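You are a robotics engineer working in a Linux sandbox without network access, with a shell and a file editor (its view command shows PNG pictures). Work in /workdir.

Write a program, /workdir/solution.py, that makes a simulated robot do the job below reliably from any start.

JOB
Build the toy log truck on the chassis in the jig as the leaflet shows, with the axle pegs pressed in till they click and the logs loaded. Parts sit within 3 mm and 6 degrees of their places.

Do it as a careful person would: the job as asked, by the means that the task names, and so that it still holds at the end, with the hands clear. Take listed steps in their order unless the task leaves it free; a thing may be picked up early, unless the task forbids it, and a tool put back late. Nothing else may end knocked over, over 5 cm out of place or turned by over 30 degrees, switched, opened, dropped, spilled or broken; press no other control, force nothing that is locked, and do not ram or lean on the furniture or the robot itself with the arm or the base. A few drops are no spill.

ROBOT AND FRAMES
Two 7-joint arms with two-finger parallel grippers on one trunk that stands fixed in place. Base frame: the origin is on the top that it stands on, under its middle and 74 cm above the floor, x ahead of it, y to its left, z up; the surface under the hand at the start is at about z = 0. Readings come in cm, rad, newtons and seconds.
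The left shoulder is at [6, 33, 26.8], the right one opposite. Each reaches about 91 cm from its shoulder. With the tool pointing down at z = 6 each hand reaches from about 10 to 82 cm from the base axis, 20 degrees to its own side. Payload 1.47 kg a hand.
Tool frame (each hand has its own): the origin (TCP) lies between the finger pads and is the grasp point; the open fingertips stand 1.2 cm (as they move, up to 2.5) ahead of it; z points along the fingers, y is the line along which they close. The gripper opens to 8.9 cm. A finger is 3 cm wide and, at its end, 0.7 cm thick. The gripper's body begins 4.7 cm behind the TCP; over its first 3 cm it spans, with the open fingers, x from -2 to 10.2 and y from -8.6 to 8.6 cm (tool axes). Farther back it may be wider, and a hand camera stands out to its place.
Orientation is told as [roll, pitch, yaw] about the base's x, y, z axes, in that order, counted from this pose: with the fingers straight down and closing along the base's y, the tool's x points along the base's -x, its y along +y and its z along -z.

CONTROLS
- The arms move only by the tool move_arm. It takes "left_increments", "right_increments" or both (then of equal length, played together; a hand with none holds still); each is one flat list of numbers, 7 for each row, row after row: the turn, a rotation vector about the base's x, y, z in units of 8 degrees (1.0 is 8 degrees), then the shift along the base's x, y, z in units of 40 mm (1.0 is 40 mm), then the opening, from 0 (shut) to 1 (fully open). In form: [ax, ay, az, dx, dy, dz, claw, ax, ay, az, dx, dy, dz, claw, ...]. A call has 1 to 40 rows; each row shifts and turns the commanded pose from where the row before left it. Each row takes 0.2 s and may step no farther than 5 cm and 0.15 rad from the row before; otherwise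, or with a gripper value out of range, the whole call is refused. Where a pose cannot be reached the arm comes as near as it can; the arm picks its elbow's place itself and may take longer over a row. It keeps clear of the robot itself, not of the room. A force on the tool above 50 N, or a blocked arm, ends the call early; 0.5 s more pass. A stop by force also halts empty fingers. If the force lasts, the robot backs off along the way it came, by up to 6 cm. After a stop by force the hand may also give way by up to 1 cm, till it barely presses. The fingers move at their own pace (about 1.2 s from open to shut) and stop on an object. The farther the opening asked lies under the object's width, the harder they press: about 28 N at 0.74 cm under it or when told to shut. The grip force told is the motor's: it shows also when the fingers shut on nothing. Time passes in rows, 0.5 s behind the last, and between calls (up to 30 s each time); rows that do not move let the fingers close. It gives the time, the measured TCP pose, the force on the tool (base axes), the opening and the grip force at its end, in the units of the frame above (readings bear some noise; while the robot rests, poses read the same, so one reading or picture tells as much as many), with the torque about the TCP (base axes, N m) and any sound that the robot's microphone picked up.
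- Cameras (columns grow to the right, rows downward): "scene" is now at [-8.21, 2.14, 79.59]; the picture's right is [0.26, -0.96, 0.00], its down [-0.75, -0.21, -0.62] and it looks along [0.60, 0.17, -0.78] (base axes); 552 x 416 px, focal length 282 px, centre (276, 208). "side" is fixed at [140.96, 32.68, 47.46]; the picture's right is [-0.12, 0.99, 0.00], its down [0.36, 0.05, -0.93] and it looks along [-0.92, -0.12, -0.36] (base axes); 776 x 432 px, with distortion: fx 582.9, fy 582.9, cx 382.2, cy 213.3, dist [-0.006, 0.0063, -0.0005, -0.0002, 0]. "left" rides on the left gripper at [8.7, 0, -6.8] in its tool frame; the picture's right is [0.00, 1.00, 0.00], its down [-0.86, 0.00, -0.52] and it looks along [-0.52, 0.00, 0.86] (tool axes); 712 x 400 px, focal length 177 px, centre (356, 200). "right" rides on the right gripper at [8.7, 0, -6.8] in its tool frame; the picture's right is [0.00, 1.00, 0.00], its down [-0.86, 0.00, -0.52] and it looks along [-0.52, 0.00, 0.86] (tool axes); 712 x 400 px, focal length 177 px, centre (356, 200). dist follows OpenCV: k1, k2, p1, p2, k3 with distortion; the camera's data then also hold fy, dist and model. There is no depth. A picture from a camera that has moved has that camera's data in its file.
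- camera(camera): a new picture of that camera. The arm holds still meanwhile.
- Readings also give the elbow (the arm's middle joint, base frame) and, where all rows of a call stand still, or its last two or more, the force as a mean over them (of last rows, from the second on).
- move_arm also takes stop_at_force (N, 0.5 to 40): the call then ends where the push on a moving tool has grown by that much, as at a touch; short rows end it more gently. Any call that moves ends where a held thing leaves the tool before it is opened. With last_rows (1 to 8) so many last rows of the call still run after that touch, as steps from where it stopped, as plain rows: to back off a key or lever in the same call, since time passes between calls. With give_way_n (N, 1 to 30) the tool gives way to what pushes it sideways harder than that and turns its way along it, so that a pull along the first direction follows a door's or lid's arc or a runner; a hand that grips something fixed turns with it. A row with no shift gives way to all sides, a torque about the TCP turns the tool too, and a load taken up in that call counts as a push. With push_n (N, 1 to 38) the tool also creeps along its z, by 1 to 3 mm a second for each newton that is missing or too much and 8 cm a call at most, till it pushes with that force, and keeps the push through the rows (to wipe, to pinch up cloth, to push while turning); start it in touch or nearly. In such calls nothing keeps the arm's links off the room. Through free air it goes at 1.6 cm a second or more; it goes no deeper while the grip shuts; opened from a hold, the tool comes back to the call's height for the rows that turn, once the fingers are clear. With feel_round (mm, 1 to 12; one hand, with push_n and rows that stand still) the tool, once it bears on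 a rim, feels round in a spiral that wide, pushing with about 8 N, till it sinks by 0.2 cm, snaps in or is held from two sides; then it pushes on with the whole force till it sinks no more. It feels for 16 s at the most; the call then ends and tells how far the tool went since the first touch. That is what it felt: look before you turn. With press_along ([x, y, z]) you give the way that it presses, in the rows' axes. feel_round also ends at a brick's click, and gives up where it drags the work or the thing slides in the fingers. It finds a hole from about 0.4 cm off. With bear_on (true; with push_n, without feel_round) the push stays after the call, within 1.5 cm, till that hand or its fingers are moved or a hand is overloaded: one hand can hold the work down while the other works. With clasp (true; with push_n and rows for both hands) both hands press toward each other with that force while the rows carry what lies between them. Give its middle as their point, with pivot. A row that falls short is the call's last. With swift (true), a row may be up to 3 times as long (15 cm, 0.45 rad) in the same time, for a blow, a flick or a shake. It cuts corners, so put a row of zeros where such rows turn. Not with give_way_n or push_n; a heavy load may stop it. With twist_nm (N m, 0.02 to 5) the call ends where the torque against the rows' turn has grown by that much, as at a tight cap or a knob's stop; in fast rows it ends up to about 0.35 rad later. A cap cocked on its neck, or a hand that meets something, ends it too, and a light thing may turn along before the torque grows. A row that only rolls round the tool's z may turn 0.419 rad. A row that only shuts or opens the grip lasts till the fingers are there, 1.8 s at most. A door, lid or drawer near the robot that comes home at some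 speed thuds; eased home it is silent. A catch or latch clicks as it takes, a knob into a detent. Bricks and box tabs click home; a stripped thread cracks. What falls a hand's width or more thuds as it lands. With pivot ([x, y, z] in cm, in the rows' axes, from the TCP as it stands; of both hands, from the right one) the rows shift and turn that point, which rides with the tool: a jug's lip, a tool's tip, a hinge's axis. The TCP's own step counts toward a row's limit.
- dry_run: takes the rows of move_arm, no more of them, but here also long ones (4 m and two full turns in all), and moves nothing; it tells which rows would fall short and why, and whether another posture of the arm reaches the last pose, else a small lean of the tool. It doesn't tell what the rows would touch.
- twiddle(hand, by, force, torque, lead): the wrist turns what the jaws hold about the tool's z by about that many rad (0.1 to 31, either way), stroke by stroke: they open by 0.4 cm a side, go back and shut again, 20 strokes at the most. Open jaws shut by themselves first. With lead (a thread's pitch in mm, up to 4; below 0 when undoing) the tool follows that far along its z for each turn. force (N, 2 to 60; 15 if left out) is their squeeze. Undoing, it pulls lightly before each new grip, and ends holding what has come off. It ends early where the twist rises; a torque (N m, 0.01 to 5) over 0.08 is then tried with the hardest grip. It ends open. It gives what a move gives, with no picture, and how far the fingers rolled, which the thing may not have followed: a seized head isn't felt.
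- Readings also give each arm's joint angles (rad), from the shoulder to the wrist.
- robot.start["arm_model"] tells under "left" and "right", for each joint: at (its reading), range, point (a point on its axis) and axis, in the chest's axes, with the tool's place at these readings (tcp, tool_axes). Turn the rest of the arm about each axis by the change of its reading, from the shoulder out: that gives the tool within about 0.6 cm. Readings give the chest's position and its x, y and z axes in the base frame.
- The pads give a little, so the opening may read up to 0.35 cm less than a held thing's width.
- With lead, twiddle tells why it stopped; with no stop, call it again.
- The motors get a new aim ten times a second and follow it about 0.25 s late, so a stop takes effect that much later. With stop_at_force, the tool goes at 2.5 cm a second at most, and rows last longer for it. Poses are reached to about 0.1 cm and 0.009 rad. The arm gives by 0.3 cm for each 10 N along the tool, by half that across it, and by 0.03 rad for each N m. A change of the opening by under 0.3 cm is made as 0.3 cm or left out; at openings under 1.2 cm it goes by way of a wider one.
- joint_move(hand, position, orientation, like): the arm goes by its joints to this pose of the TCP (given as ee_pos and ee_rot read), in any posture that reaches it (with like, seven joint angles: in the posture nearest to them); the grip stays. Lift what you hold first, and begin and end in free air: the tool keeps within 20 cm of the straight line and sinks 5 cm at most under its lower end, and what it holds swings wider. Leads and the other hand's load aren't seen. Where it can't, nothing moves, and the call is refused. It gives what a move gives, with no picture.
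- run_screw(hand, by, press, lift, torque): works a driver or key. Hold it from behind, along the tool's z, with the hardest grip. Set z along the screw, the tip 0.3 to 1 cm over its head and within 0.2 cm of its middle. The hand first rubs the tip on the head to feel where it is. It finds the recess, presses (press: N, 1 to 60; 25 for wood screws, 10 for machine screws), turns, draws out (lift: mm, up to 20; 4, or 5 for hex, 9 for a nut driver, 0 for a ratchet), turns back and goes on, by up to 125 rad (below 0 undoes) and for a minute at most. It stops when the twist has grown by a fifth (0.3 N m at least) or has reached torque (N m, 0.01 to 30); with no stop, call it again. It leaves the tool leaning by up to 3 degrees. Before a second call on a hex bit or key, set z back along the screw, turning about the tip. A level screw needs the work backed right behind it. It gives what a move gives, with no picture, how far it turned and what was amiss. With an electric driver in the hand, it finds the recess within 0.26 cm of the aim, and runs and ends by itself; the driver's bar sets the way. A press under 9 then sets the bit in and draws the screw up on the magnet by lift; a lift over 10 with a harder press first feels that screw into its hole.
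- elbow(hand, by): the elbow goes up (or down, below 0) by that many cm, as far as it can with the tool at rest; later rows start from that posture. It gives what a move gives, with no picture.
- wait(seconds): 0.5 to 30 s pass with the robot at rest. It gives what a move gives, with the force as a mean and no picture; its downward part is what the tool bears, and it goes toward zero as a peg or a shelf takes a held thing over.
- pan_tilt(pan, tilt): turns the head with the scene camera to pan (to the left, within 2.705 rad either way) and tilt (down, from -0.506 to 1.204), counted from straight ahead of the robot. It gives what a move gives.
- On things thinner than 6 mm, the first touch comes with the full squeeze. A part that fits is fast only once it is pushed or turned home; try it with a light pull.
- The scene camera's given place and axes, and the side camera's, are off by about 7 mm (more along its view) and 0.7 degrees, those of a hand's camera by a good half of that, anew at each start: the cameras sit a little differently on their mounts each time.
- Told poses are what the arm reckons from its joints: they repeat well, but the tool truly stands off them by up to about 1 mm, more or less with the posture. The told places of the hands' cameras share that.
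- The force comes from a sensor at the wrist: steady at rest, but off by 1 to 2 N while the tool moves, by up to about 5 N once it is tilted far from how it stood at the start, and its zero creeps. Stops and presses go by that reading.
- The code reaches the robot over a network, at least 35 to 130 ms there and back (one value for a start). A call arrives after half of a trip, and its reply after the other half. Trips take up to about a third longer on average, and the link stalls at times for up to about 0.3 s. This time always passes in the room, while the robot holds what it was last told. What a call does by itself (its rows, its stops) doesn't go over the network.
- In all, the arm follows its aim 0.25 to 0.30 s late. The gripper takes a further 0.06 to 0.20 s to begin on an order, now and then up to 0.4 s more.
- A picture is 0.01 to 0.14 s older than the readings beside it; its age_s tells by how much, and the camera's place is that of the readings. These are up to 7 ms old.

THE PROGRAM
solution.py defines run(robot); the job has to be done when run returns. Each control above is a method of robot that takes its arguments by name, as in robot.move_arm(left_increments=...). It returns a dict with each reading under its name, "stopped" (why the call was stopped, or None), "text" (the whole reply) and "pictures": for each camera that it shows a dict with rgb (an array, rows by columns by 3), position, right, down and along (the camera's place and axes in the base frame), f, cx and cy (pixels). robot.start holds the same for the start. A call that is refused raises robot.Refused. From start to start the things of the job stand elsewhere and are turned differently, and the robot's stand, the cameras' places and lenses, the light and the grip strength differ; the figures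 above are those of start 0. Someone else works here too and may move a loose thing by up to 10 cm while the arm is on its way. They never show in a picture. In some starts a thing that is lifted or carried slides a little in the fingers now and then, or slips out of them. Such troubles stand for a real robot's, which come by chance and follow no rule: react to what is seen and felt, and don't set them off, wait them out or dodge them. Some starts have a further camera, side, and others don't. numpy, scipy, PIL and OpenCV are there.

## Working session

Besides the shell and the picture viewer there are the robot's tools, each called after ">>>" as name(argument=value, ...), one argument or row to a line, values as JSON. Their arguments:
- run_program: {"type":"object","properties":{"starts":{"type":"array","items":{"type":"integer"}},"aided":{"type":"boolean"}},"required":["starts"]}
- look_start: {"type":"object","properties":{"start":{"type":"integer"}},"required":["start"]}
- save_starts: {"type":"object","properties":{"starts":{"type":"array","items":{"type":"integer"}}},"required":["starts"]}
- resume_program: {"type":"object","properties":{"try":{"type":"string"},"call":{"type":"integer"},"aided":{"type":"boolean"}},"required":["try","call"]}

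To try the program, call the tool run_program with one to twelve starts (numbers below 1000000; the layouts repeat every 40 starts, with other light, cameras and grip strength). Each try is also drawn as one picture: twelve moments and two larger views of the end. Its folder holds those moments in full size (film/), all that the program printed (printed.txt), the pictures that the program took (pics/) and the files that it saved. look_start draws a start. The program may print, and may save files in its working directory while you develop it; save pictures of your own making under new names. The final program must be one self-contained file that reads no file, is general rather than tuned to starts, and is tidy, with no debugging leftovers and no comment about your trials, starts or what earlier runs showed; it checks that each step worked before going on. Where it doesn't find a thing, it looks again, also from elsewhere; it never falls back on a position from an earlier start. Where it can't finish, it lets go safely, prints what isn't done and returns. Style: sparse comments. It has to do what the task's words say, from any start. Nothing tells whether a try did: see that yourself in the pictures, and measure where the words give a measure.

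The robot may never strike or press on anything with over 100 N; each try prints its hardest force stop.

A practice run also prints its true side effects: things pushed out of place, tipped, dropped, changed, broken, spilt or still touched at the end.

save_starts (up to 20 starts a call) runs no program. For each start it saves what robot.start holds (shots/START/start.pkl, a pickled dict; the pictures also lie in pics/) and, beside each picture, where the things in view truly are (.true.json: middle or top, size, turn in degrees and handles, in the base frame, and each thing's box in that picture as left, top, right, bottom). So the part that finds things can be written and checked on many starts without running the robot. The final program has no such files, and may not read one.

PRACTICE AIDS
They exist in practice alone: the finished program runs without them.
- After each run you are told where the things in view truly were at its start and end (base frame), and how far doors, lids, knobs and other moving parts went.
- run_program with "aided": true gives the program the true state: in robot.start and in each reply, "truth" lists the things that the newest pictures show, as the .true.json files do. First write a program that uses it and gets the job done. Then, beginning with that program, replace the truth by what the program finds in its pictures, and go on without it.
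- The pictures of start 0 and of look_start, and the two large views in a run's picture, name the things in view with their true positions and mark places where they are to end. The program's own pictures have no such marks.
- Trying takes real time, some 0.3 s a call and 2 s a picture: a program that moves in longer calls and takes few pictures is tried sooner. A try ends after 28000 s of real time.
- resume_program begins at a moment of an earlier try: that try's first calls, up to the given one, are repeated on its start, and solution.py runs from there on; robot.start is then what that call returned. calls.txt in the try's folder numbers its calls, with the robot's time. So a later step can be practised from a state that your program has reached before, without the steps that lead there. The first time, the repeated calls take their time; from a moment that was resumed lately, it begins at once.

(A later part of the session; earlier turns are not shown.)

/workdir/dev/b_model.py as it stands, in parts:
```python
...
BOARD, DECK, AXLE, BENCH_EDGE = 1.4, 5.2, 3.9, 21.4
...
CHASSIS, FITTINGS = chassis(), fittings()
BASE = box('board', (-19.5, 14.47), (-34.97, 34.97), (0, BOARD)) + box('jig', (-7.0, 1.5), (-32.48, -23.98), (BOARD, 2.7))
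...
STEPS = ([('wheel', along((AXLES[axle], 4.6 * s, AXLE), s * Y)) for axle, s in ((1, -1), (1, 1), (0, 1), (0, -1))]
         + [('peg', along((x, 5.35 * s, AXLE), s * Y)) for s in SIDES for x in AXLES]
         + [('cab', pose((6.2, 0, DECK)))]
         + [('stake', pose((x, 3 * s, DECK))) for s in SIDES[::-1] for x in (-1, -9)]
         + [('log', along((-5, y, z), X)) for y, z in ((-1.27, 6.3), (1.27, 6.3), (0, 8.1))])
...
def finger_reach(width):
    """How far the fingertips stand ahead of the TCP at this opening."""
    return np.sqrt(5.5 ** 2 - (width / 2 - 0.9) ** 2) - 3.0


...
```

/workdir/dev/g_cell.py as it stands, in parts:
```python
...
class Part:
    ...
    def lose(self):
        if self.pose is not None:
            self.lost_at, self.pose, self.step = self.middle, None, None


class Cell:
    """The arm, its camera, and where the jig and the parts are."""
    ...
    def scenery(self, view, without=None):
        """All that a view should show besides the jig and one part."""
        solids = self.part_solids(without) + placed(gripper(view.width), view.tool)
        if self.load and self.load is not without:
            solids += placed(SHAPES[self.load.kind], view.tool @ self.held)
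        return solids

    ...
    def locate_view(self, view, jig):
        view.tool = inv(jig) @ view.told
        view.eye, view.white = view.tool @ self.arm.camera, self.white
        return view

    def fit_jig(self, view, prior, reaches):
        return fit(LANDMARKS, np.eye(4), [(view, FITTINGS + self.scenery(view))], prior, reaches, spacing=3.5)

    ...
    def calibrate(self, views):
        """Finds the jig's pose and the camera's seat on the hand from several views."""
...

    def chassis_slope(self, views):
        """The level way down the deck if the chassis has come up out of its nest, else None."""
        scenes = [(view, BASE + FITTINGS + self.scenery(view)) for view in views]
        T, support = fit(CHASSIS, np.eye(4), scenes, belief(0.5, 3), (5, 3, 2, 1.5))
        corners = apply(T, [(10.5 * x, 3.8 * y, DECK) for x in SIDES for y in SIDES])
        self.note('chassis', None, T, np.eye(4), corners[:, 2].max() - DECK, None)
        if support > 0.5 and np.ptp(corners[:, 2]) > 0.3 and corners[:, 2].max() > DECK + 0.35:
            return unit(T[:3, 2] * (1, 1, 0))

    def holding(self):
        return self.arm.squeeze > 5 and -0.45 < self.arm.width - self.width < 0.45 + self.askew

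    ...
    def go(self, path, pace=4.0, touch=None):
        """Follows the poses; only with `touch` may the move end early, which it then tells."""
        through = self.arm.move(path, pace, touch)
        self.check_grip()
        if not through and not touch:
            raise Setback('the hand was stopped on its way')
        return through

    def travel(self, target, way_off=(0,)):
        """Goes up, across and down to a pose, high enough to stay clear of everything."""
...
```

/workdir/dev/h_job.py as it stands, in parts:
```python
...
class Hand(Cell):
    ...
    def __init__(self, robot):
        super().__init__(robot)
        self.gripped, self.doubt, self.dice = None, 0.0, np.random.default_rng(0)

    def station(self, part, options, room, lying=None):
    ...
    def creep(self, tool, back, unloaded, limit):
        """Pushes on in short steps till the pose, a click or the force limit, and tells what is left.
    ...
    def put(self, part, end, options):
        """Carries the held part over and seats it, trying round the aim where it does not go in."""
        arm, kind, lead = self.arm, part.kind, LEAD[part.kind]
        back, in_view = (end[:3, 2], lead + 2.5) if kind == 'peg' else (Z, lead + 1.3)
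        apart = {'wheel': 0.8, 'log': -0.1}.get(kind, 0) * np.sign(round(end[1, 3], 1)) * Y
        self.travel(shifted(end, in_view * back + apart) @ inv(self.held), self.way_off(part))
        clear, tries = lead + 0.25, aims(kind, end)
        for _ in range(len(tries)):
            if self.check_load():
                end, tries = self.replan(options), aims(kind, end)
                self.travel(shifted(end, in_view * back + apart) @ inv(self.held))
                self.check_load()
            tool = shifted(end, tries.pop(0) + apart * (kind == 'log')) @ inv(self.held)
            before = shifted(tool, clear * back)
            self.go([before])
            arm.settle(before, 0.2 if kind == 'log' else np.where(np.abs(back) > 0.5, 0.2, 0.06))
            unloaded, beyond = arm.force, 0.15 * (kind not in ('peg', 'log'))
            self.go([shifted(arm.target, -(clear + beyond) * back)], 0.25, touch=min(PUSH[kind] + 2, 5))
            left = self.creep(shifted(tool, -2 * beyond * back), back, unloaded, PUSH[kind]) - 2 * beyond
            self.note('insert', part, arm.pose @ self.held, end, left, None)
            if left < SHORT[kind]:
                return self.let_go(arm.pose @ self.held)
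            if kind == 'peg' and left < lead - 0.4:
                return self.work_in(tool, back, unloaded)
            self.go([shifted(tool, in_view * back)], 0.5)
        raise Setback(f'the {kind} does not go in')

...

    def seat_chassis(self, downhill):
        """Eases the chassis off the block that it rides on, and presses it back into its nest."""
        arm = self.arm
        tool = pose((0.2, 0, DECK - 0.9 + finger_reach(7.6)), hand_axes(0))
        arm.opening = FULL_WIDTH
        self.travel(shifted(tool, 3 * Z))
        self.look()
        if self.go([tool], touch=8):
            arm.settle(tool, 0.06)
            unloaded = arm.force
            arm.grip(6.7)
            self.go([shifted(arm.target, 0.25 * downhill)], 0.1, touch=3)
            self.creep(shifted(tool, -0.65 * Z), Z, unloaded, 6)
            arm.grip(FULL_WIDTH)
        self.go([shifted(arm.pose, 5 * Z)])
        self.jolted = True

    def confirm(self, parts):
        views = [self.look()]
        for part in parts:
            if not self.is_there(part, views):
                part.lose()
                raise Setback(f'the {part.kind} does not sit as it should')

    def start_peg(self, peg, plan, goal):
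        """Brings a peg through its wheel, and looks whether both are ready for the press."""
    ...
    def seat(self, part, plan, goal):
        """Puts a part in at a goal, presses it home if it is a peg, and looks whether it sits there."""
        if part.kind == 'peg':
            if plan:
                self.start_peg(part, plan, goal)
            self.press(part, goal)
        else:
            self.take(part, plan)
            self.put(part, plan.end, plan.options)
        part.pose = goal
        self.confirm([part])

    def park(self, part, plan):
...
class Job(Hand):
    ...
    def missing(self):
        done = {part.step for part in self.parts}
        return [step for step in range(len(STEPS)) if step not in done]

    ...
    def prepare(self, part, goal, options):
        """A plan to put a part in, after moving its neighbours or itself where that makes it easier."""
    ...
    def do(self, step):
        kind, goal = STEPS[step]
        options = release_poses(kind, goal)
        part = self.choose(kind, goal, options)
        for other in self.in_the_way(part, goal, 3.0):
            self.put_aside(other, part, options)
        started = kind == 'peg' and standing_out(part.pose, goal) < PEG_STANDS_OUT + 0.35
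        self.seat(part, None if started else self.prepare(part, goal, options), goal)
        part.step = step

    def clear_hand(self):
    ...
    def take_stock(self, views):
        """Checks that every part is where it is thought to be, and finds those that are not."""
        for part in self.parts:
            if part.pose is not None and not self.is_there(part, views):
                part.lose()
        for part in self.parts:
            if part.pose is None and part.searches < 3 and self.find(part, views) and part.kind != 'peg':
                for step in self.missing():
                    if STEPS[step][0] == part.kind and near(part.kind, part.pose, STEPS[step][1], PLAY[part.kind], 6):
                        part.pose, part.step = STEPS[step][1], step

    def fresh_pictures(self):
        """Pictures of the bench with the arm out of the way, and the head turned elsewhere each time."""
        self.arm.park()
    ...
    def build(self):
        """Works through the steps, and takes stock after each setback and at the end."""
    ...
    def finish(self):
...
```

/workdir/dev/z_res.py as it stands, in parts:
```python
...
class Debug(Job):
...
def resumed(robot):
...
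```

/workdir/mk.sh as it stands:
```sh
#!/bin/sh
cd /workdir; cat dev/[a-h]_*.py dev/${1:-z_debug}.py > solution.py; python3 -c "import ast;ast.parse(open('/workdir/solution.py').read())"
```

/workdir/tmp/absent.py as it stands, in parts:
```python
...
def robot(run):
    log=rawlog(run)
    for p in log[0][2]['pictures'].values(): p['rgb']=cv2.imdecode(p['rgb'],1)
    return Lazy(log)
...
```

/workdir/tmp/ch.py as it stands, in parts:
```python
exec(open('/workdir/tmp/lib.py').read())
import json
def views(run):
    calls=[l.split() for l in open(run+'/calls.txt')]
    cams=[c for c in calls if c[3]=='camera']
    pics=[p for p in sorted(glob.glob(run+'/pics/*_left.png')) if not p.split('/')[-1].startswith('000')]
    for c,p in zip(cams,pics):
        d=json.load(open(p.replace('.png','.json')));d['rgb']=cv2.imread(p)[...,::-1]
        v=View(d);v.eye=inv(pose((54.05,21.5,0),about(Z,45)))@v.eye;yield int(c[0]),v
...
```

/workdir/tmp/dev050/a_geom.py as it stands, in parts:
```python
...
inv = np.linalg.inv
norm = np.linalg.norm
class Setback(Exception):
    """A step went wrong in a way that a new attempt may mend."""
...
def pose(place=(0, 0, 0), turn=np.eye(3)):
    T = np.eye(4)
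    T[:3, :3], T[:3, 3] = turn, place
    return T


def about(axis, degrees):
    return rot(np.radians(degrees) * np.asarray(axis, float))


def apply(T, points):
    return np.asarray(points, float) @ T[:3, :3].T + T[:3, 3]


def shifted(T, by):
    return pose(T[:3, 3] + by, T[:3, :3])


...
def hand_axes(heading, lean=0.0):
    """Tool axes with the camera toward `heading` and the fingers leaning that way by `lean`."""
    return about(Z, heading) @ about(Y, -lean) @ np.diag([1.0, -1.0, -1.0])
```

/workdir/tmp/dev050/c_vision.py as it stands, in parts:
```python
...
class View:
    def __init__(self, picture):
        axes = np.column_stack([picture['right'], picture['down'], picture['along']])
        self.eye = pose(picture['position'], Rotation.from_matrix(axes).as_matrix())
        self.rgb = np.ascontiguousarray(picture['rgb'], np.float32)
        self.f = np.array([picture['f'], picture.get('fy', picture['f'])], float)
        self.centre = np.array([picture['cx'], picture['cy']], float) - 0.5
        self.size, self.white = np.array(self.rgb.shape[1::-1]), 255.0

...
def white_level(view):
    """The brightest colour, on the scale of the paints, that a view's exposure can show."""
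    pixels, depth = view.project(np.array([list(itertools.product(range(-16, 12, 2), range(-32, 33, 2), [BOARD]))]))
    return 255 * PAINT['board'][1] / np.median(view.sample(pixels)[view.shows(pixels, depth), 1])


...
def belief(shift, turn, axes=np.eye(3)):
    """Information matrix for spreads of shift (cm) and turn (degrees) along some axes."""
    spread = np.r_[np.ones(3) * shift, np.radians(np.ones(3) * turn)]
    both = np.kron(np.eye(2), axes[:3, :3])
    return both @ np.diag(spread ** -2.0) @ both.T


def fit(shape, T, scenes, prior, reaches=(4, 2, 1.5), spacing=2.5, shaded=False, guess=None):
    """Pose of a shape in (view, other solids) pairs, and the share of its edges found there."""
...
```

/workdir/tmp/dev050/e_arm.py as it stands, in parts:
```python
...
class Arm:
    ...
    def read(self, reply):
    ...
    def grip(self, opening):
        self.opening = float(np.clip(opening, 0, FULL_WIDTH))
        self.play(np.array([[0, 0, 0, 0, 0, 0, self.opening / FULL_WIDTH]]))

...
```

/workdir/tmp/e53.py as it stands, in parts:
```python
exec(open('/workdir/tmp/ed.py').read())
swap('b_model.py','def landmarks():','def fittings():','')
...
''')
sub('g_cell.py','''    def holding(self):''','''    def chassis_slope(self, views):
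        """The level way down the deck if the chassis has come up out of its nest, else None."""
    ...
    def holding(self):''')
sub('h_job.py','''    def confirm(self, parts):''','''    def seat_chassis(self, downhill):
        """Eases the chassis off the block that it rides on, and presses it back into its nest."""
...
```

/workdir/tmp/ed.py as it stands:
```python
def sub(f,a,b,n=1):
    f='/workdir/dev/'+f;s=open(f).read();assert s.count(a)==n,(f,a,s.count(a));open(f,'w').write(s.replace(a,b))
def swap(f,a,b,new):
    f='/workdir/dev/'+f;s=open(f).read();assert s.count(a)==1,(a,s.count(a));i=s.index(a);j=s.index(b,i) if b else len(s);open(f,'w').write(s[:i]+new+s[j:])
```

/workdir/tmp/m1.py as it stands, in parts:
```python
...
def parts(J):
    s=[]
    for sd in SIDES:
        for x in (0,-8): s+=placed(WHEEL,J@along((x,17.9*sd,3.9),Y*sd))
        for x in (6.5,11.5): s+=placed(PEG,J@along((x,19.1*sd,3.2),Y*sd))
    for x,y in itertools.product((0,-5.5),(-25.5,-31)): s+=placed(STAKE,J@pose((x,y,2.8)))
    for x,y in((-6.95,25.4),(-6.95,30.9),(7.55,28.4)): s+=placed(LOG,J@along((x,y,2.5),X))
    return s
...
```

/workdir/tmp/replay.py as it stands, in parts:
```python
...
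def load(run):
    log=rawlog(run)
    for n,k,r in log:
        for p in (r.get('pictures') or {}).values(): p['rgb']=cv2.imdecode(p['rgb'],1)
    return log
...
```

```bash
cd /workdir && export OMP_NUM_THREADS=1 OPENBLAS_NUM_THREADS=1; cat > tmp/e54.py <<'E'
exec(open('/workdir/tmp/ed.py').read())
swap('g_cell.py','    def chassis_slope(self','    def holding(self','''    def chassis_slope(self, views):
        """The way down the deck, along or across it, if the chassis has come up out of its nest."""
        scenes = [(view, BASE + FITTINGS + self.scenery(view)) for view in views]
        T, support = fit(CHASSIS, np.eye(4), scenes, belief(0.5, 3), (5, 3, 2, 1.5))
        falls = T[:2, 2] * (10.5, 3.8)
        self.note('chassis', None, T, np.eye(4), support, None)
        if support > 0.5 and np.abs(falls).sum() > 0.15 and apply(T, DECK * Z)[2] + np.abs(falls).sum() > DECK + 0.35:
            return np.r_[np.sign(falls) * (np.abs(falls) == np.abs(falls).max()), 0]

''')
swap('h_job.py','    def seat_chassis(self','    def confirm(self','''    def check_chassis(self, views):
        """Nudges the chassis back into its nest if it rides on a block of the jig, where no peg would find its hole."""
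        arm, way = self.arm, self.chassis_slope(views) if self.nudges < 4 else None
        if way is None:
            return
        tool = pose(-way * (11.0, 5.1, 0) + (DECK - 1.0 + finger_reach(0)) * Z, hand_axes(-90))
        beside = shifted(tool, -1.0 * way)
        self.nudges, self.jolted, arm.opening = self.nudges + 1, True, 0
        self.travel(shifted(beside, 4 * Z))
        arm.grip(0)
        if self.go([beside], touch=6):
            self.creep(tool, -way, arm.force, 3 + self.nudges)
        self.go([shifted(arm.pose, -0.6 * way + h * Z) for h in (0, 5)])
        raise Setback('the chassis came up out of its nest')

''')
sub('h_job.py','''        self.gripped, self.doubt, self.dice = None, 0.0, np.random.default_rng(0)
''','''        self.gripped, self.nudges, self.doubt, self.dice = None, 0, 0.0, np.random.default_rng(0)
''')
sub('h_job.py','''            self.go([shifted(tool, in_view * back)], 0.5)
''','''            # A wheel is drawn away from the chassis's side, which it could drag up.
            self.go([shifted(before, 0.4 * apart), shifted(tool, in_view * back + apart)], 0.5)
''')
sub('h_job.py','''                raise Setback(f'the {part.kind} does not sit as it should')
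''','''                raise Setback(f'the {part.kind} does not sit as it should')
        return views
''')
sub('h_job.py','''        part.pose = goal
        self.confirm([part])
''','''        part.pose = goal
        return self.confirm([part])
''')
sub('h_job.py','''        self.seat(part, None if started else self.prepare(part, goal, options), goal)
        part.step = step
''','''        views = self.seat(part, None if started else self.prepare(part, goal, options), goal)
        part.step = step
        if kind == 'wheel':
            self.check_chassis(views)
''')
sub('h_job.py','''                        part.pose, part.step = STEPS[step][1], step
''','''                        part.pose, part.step = STEPS[step][1], step
        if any(STEPS[step][0] == 'peg' for step in self.missing()):
            self.check_chassis(views)
''')
E
python3 tmp/e54.py && cat > tmp/ch2.py <<'E'
exec(open('/workdir/tmp/lib.py').read())
import json
ORI={14:(47,7.35),25:(47,7.35),27:(47,7.35),20:(47,28.6),36:(47,.3),10:(50.5,3.85),24:(47,14.4),**{k:(54.05,28.6) for k in (3,5,7,12,13,21,23,29,30,33,34,35,39)}}
start=pickle.load(open('/workdir/shots/288/start.pkl','rb'))
class R: pass
R.start=start
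def one(run):
    n=int(run.split('start')[1]);J=pose((*ORI.get(n%40,(54.05,21.5)),0),about(Z,45))
    c=Cell(R);c.jig=c.arm.frame=J;vs=[]
    for p in sorted(glob.glob(run+'/pics/*_left.png'))[1:]:
        d=json.load(open(p.replace('.png','.json')));q=apply(inv(J),d['position'])
        if not vs and norm(q-(2,-1,37.3))>3: continue
        d['rgb']=cv2.imread(p)[...,::-1];v=View(d);v.told=v.eye@inv(c.arm.camera);v.width=8.87;v.q=q;v.name=p[-12:-9];vs.append(v)
        if len(vs)>34: break
    c.white=white_level(c.locate_view(vs[0],J));c.jig=J@c.fit_jig(c.locate_view(vs[0],J),belief(2,3),(14,8,4,2))[0]
    ov=c.calibrate(vs[1:6]);out=[]
    def note(tag,p,T,ref,s,v):
        if tag=='chassis': f=np.abs(T[:2,2]*(10.5,3.8)).sum();out.append(f'{f:.2f}/{apply(T,DECK*Z)[2]+f-DECK:.2f}/{s:.1f}')
    c.note=note
    if c.chassis_slope(ov) is not None: out.append('!!')
    k=0
    for v in vs[6:]:
        t=(inv(c.jig)@v.told)[:3,3]
        for i,(kind,g) in enumerate(STEPS[:4]):
            if norm((t-g[:3,3])[:2])<2.2 and 9.2<t[2]<12 and k<5:
                k+=1;c.parts[i].pose=g;v.width=5.78
                e,_=c.fit_jig(c.locate_view(v,c.jig),belief(.04,.07),(2,1.5));c.locate_view(v,c.jig@e)
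                if c.chassis_slope([v]) is not None: out.append('!!'+v.name)
    print(run[-12:],*out,flush=True)
for run in sorted(sum([glob.glob(f'/workdir/runs/{b}_start*') for b in sys.argv[1:]],[])):
    try: one(run)
    except Exception as e: print(run[-12:],repr(e))
E
(timeout 280 python3 tmp/ch2.py 050 045 > tmp/o1.txt &  timeout 280 python3 tmp/ch2.py 046 047 > tmp/o2.txt; wait); cat tmp/o1.txt tmp/o2.txt
```

```text
045_start248 0.05/0.09/0.9 0.05/0.08/0.9 0.03/0.06/0.9 0.05/0.09/0.9
045_start249 0.04/0.10/0.9 0.04/0.08/0.9 0.03/0.08/0.9 0.06/0.12/0.9 0.05/0.08/0.9
045_start250 0.04/0.07/0.9 0.05/0.09/1.0 0.03/0.06/0.9 0.03/0.06/0.9 0.03/0.07/0.9
045_start251 0.02/0.04/0.9 0.03/0.06/0.9 0.02/0.05/0.9 0.03/0.07/0.8 0.02/0.06/0.8
045_start252 0.03/0.07/0.9 0.03/0.08/0.9 0.02/0.07/1.0 0.04/0.08/0.9 0.03/0.08/0.8
045_start253 0.03/0.10/0.9 0.04/0.08/0.9 0.02/0.06/0.9 0.05/0.10/0.9 0.06/0.10/0.9
045_start254 0.03/0.09/0.9 0.04/0.12/0.9 0.03/0.10/0.9 0.08/0.15/0.8
045_start255 0.05/0.13/0.9 0.04/0.10/0.9 0.03/0.09/0.9 0.08/0.14/0.9 0.07/0.09/0.9
045_start256 0.05/0.14/0.9 0.04/0.15/0.9 0.09/0.11/0.7
045_start257 0.02/0.04/0.9 0.01/0.05/0.9 0.02/0.05/0.8 0.02/0.03/0.8
045_start258 0.06/0.15/0.9 0.09/0.15/0.8 0.04/0.19/0.9 0.06/0.15/0.8 0.08/0.14/0.9
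045_start259 0.02/0.06/0.9 0.02/0.08/0.9 0.05/0.11/0.8 0.04/0.07/0.8
050_start284 0.04/0.14/0.9 0.05/0.12/0.9 0.04/0.14/0.9 0.10/0.18/0.8 0.07/0.12/0.8
050_start285 0.04/0.10/0.9 0.03/0.09/0.9 0.04/0.09/0.9 0.07/0.13/0.9 0.04/0.08/0.9
050_start286 0.02/0.07/0.9 0.02/0.08/0.9 0.02/0.04/1.0 0.06/0.11/0.9
050_start287 0.05/0.14/0.9 0.05/0.21/0.8 0.07/0.16/0.7
050_start288 0.03/0.06/0.9 0.02/0.06/1.0 0.04/0.07/0.9 0.04/0.08/0.9 0.31/0.64/1.0 !!138
050_start289 0.04/0.10/0.9
050_start290 0.03/0.10/0.9 0.05/0.10/0.9 0.04/0.13/0.9 0.07/0.06/0.9
050_start291 0.04/0.06/0.9 0.02/0.06/0.9 0.04/0.08/0.9 0.03/0.07/0.8
050_start292 0.03/0.08/0.9 0.03/0.07/0.9 0.03/0.09/1.0 0.06/0.12/0.9 0.06/0.07/0.9
050_start293 0.05/0.11/0.9 0.03/0.07/0.9 0.03/0.10/0.9 0.06/0.12/0.9 0.05/0.08/0.9
050_start294 0.03/0.12/0.9 0.03/0.09/0.9 0.07/0.11/0.9 0.09/0.17/0.8 0.08/0.12/1.0
050_start295 0.04/0.06/1.0 0.05/0.08/0.9 0.02/0.05/0.9 0.05/0.10/0.9 0.05/0.07/1.0
046_start260 0.03/0.09/0.9 0.02/0.09/0.9 0.05/0.09/0.9 0.07/0.12/0.9 0.05/0.08/0.9
046_start261 0.01/0.04/0.9 0.01/0.05/1.0 0.02/0.04/1.0 0.03/0.06/0.9 0.02/0.04/0.9
046_start262 0.05/0.06/0.9 0.01/0.05/0.9 0.04/0.05/0.9 0.02/0.05/0.9
046_start263 0.04/0.10/0.9 0.04/0.11/0.9 0.05/0.11/0.9 0.08/0.14/0.8 0.06/0.09/0.9
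046_start264 0.04/0.05/0.9 0.03/0.05/0.9 0.03/0.04/0.9 0.04/0.08/0.8 0.03/0.07/0.9
046_start265 0.04/0.05/0.9 0.03/0.06/0.9 0.02/0.05/0.9 0.03/0.06/0.9 0.03/0.07/0.9
046_start266 0.02/0.04/0.9 0.02/0.04/0.9 0.03/0.04/0.9 0.03/0.06/0.9 0.01/0.06/0.9
046_start267 0.04/0.14/0.9 0.03/0.11/0.9 0.02/0.10/0.9 0.05/0.12/0.9 0.06/0.10/0.9
046_start268 0.03/0.04/0.9 0.03/0.06/1.0 0.02/0.04/1.0 0.04/0.07/0.9 0.04/0.07/0.9
046_start269 0.03/0.09/0.9 0.02/0.08/0.9 0.04/0.08/0.8 0.03/0.06/0.8
046_start270 0.04/0.09/0.9 0.04/0.08/1.0 0.02/0.08/1.0 0.04/0.09/0.9 0.05/0.08/0.9
046_start271 0.02/0.04/0.9 0.06/0.09/0.9 0.03/0.06/0.9 0.03/0.06/0.9 0.02/0.04/0.9
047_start272 0.01/0.07/0.9 0.02/0.05/0.9 0.03/0.06/0.9 0.06/0.10/0.9 0.06/0.10/0.9
047_start273 0.03/0.05/0.9 0.03/0.06/0.9 0.02/0.04/1.0 0.03/0.06/0.9
047_start274 0.05/0.12/0.9 0.03/0.08/0.9 0.07/0.12/0.9 0.06/0.10/0.8
047_start275 0.03/0.07/0.9 0.03/0.05/1.0 0.04/0.05/0.9 0.04/0.07/0.9 0.03/0.08/0.9
047_start276 0.06/0.12/0.9 0.05/0.11/1.0 0.02/0.07/0.9 0.03/0.04/0.9 0.03/0.06/1.0
047_start277 0.04/0.08/0.9 0.01/0.06/1.0 0.04/0.07/0.9 0.03/0.05/0.9 0.04/0.08/0.9 0.06/0.07/0.9
047_start278 0.03/0.08/0.9 0.03/0.07/0.9 0.03/0.07/0.9 0.05/0.10/0.9 0.04/0.07/0.9
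047_start279 0.05/0.09/0.9 0.06/0.09/0.9
047_start280 0.05/0.12/0.9 0.05/0.09/0.9 0.08/0.10/0.9 0.02/0.10/0.9
047_start281 0.02/0.06/1.0 0.02/0.05/0.9 0.02/0.04/0.9 0.04/0.07/0.9 0.03/0.05/0.9
047_start282 0.02/0.06/0.9 0.02/0.05/1.0 0.03/0.06/0.9 0.05/0.09/0.9 0.04/0.06/0.9
047_start283 0.03/0.08/1.0 0.02/0.04/1.0 0.03/0.05/0.9 0.03/0.07/0.9 0.03/0.06/1.0
```

```bash
cd /workdir; (cat tmp/res_head.py; cat <<'E'
Debug.missing=lambda s:[m for m in Job.missing(s) if m<5]
def run(robot):
    r,job=resumed(robot);arm=job.arm
    job.parts[-1].pose=pose((-14.2,-26.9,1.4),about(Z,-61));job.parts.pop()
    if robot.start['t']>190: job.jolted=True;job.parts[4].pose=STEPS[4][1];job.parts[4].lose()
    try: job.build();job.finish()
    except Exception: print(traceback.format_exc()[-400:])
E
) > dev/z_res.py; ./mk.sh z_res
```

```text
(no output)
```

>>> resume_program(
  try="050_start288",
  call=116,
  aided=true,
)

```text
start 288: the program ran to its end; ended at 596 s after 271 calls; force stops 0; side effects: none; picture: runs/058_start288/film.png
truly, at the start (base frame, cm): log truck cab middle [63.0, -7.6, 4.3], turned 74.0 degrees; walnut truck wheel middle [66.8, 8.8, 3.9], turned 45.0 degrees; walnut truck wheel middle [41.3, 34.2, 3.9], turned 45.0 degrees; walnut truck wheel middle [61.1, 3.1, 3.9], turned 45.0 degrees; walnut truck wheel middle [35.7, 28.6, 3.9], turned 45.0 degrees; red stake middle [72.1, 3.5, 4.3], turned 135.0 degrees; red stake middle [68.2, -0.4, 4.3], turned 135.0 degrees; red stake middle [76.0, -0.4, 4.3], turned 135.0 degrees; red stake middle [72.1, -4.3, 4.3], turned 135.0 degrees; oak toy log middle [31.2, 34.6, 2.5], turned 135.0 degrees; oak toy log middle [27.3, 38.5, 2.5], turned 135.0 degrees; oak toy log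 middle [39.3, 47.0, 2.5], turned 135.0 degrees; headed axle peg middle [74.9, 17.0, 3.2], turned -136.0 degrees; headed axle peg middle [49.6, 42.3, 3.2], turned -135.0 degrees; headed axle peg middle [71.3, 13.5, 3.2], turned -136.0 degrees; headed axle peg middle [46.1, 38.8, 3.2], turned -135.0 degrees
truly, at the end (base frame, cm): log truck cab middle [63.0, -7.6, 4.3], turned 74.0 degrees; walnut truck wheel middle [62.1, 23.0, 3.9], turned -136.0 degrees; walnut truck wheel middle [55.5, 29.4, 3.9], turned -135.0 degrees; walnut truck wheel middle [52.9, 14.0, 3.9], turned 44.0 degrees; walnut truck wheel middle [46.5, 20.5, 3.9], turned 45.0 degrees; red stake middle [72.1, 3.5, 4.3], turned 135.0 degrees; red stake middle [68.2, -0.4, 4.3], turned 135.0 degrees; red stake middle [76.0, -0.4, 4.3], turned 135.0 degrees; red stake middle [72.1, -4.3, 4.3], turned 135.0 degrees; oak toy log middle [31.2, 34.6, 2.5], turned 135.0 degrees; oak toy log middle [27.3, 38.5, 2.5], turned 135.0 degrees; oak toy log middle [39.3, 47.0, 2.5], turned 135.0 degrees; headed axle peg middle [74.8, 17.0, 3.2], turned -135.0 degrees; headed axle peg middle [49.6, 42.4, 3.2], turned -134.0 degrees; headed axle peg middle [52.6, 14.3, 3.9], turned -138.0 degrees; headed axle peg middle [46.1, 38.8, 3.2], turned -134.0 degrees
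Setback: the peg did not click
Setback: the peg did not click
Setback: the peg did not click
Setback: the chassis came up out of its nest
The truck is built.
```

>>> resume_program(
  try="050_start288",
  call=147,
  aided=true,
)

```text
start 288: the program ran to its end; ended at 820 s after 396 calls; force stops 0; side effects: none; picture: runs/059_start288/film.png
truly, at the start (base frame, cm): log truck cab middle [63.0, -7.6, 4.3], turned 74.0 degrees; walnut truck wheel middle [66.8, 8.8, 3.9], turned 45.0 degrees; walnut truck wheel middle [41.3, 34.2, 3.9], turned 45.0 degrees; walnut truck wheel middle [61.1, 3.1, 3.9], turned 45.0 degrees; walnut truck wheel middle [35.7, 28.6, 3.9], turned 45.0 degrees; red stake middle [72.1, 3.5, 4.3], turned 135.0 degrees; red stake middle [68.2, -0.4, 4.3], turned 135.0 degrees; red stake middle [76.0, -0.4, 4.3], turned 135.0 degrees; red stake middle [72.1, -4.3, 4.3], turned 135.0 degrees; oak toy log middle [31.2, 34.6, 2.5], turned 135.0 degrees; oak toy log middle [27.3, 38.5, 2.5], turned 135.0 degrees; oak toy log middle [39.3, 47.0, 2.5], turned 135.0 degrees; headed axle peg middle [74.9, 17.0, 3.2], turned -136.0 degrees; headed axle peg middle [49.6, 42.3, 3.2], turned -135.0 degrees; headed axle peg middle [71.3, 13.5, 3.2], turned -136.0 degrees; headed axle peg middle [46.1, 38.8, 3.2], turned -135.0 degrees
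truly, at the end (base frame, cm): log truck cab middle [63.0, -7.6, 4.3], turned 74.0 degrees; walnut truck wheel middle [62.1, 23.0, 3.9], turned -141.0 degrees; walnut truck wheel middle [55.5, 29.5, 3.9], turned -136.0 degrees; walnut truck wheel middle [52.9, 14.0, 3.9], turned 45.0 degrees; walnut truck wheel middle [46.4, 20.5, 3.9], turned 37.0 degrees; red stake middle [72.1, 3.5, 4.3], turned 135.0 degrees; red stake middle [68.2, -0.4, 4.3], turned 135.0 degrees; red stake middle [76.0, -0.4, 4.3], turned 135.0 degrees; red stake middle [72.1, -4.3, 4.3], turned 135.0 degrees; oak toy log middle [31.2, 34.6, 2.5], turned 135.0 degrees; oak toy log middle [27.3, 38.5, 2.5], turned 135.0 degrees; oak toy log middle [39.3, 47.0, 2.5], turned 135.0 degrees; headed axle peg middle [74.8, 17.0, 3.2], turned -135.0 degrees; headed axle peg middle [49.6, 42.4, 3.2], turned -134.0 degrees; headed axle peg middle [53.9, 12.9, 3.8], turned -117.0 degrees; headed axle peg middle [46.1, 38.8, 3.2], turned -134.0 degrees
Setback: the peg did not click
Setback: the peg did not click
Setback: the peg did not click
Setback: the peg did not click
Setback: the peg did not click
Setback: the peg did not click
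Not in place: 1 x peg
```

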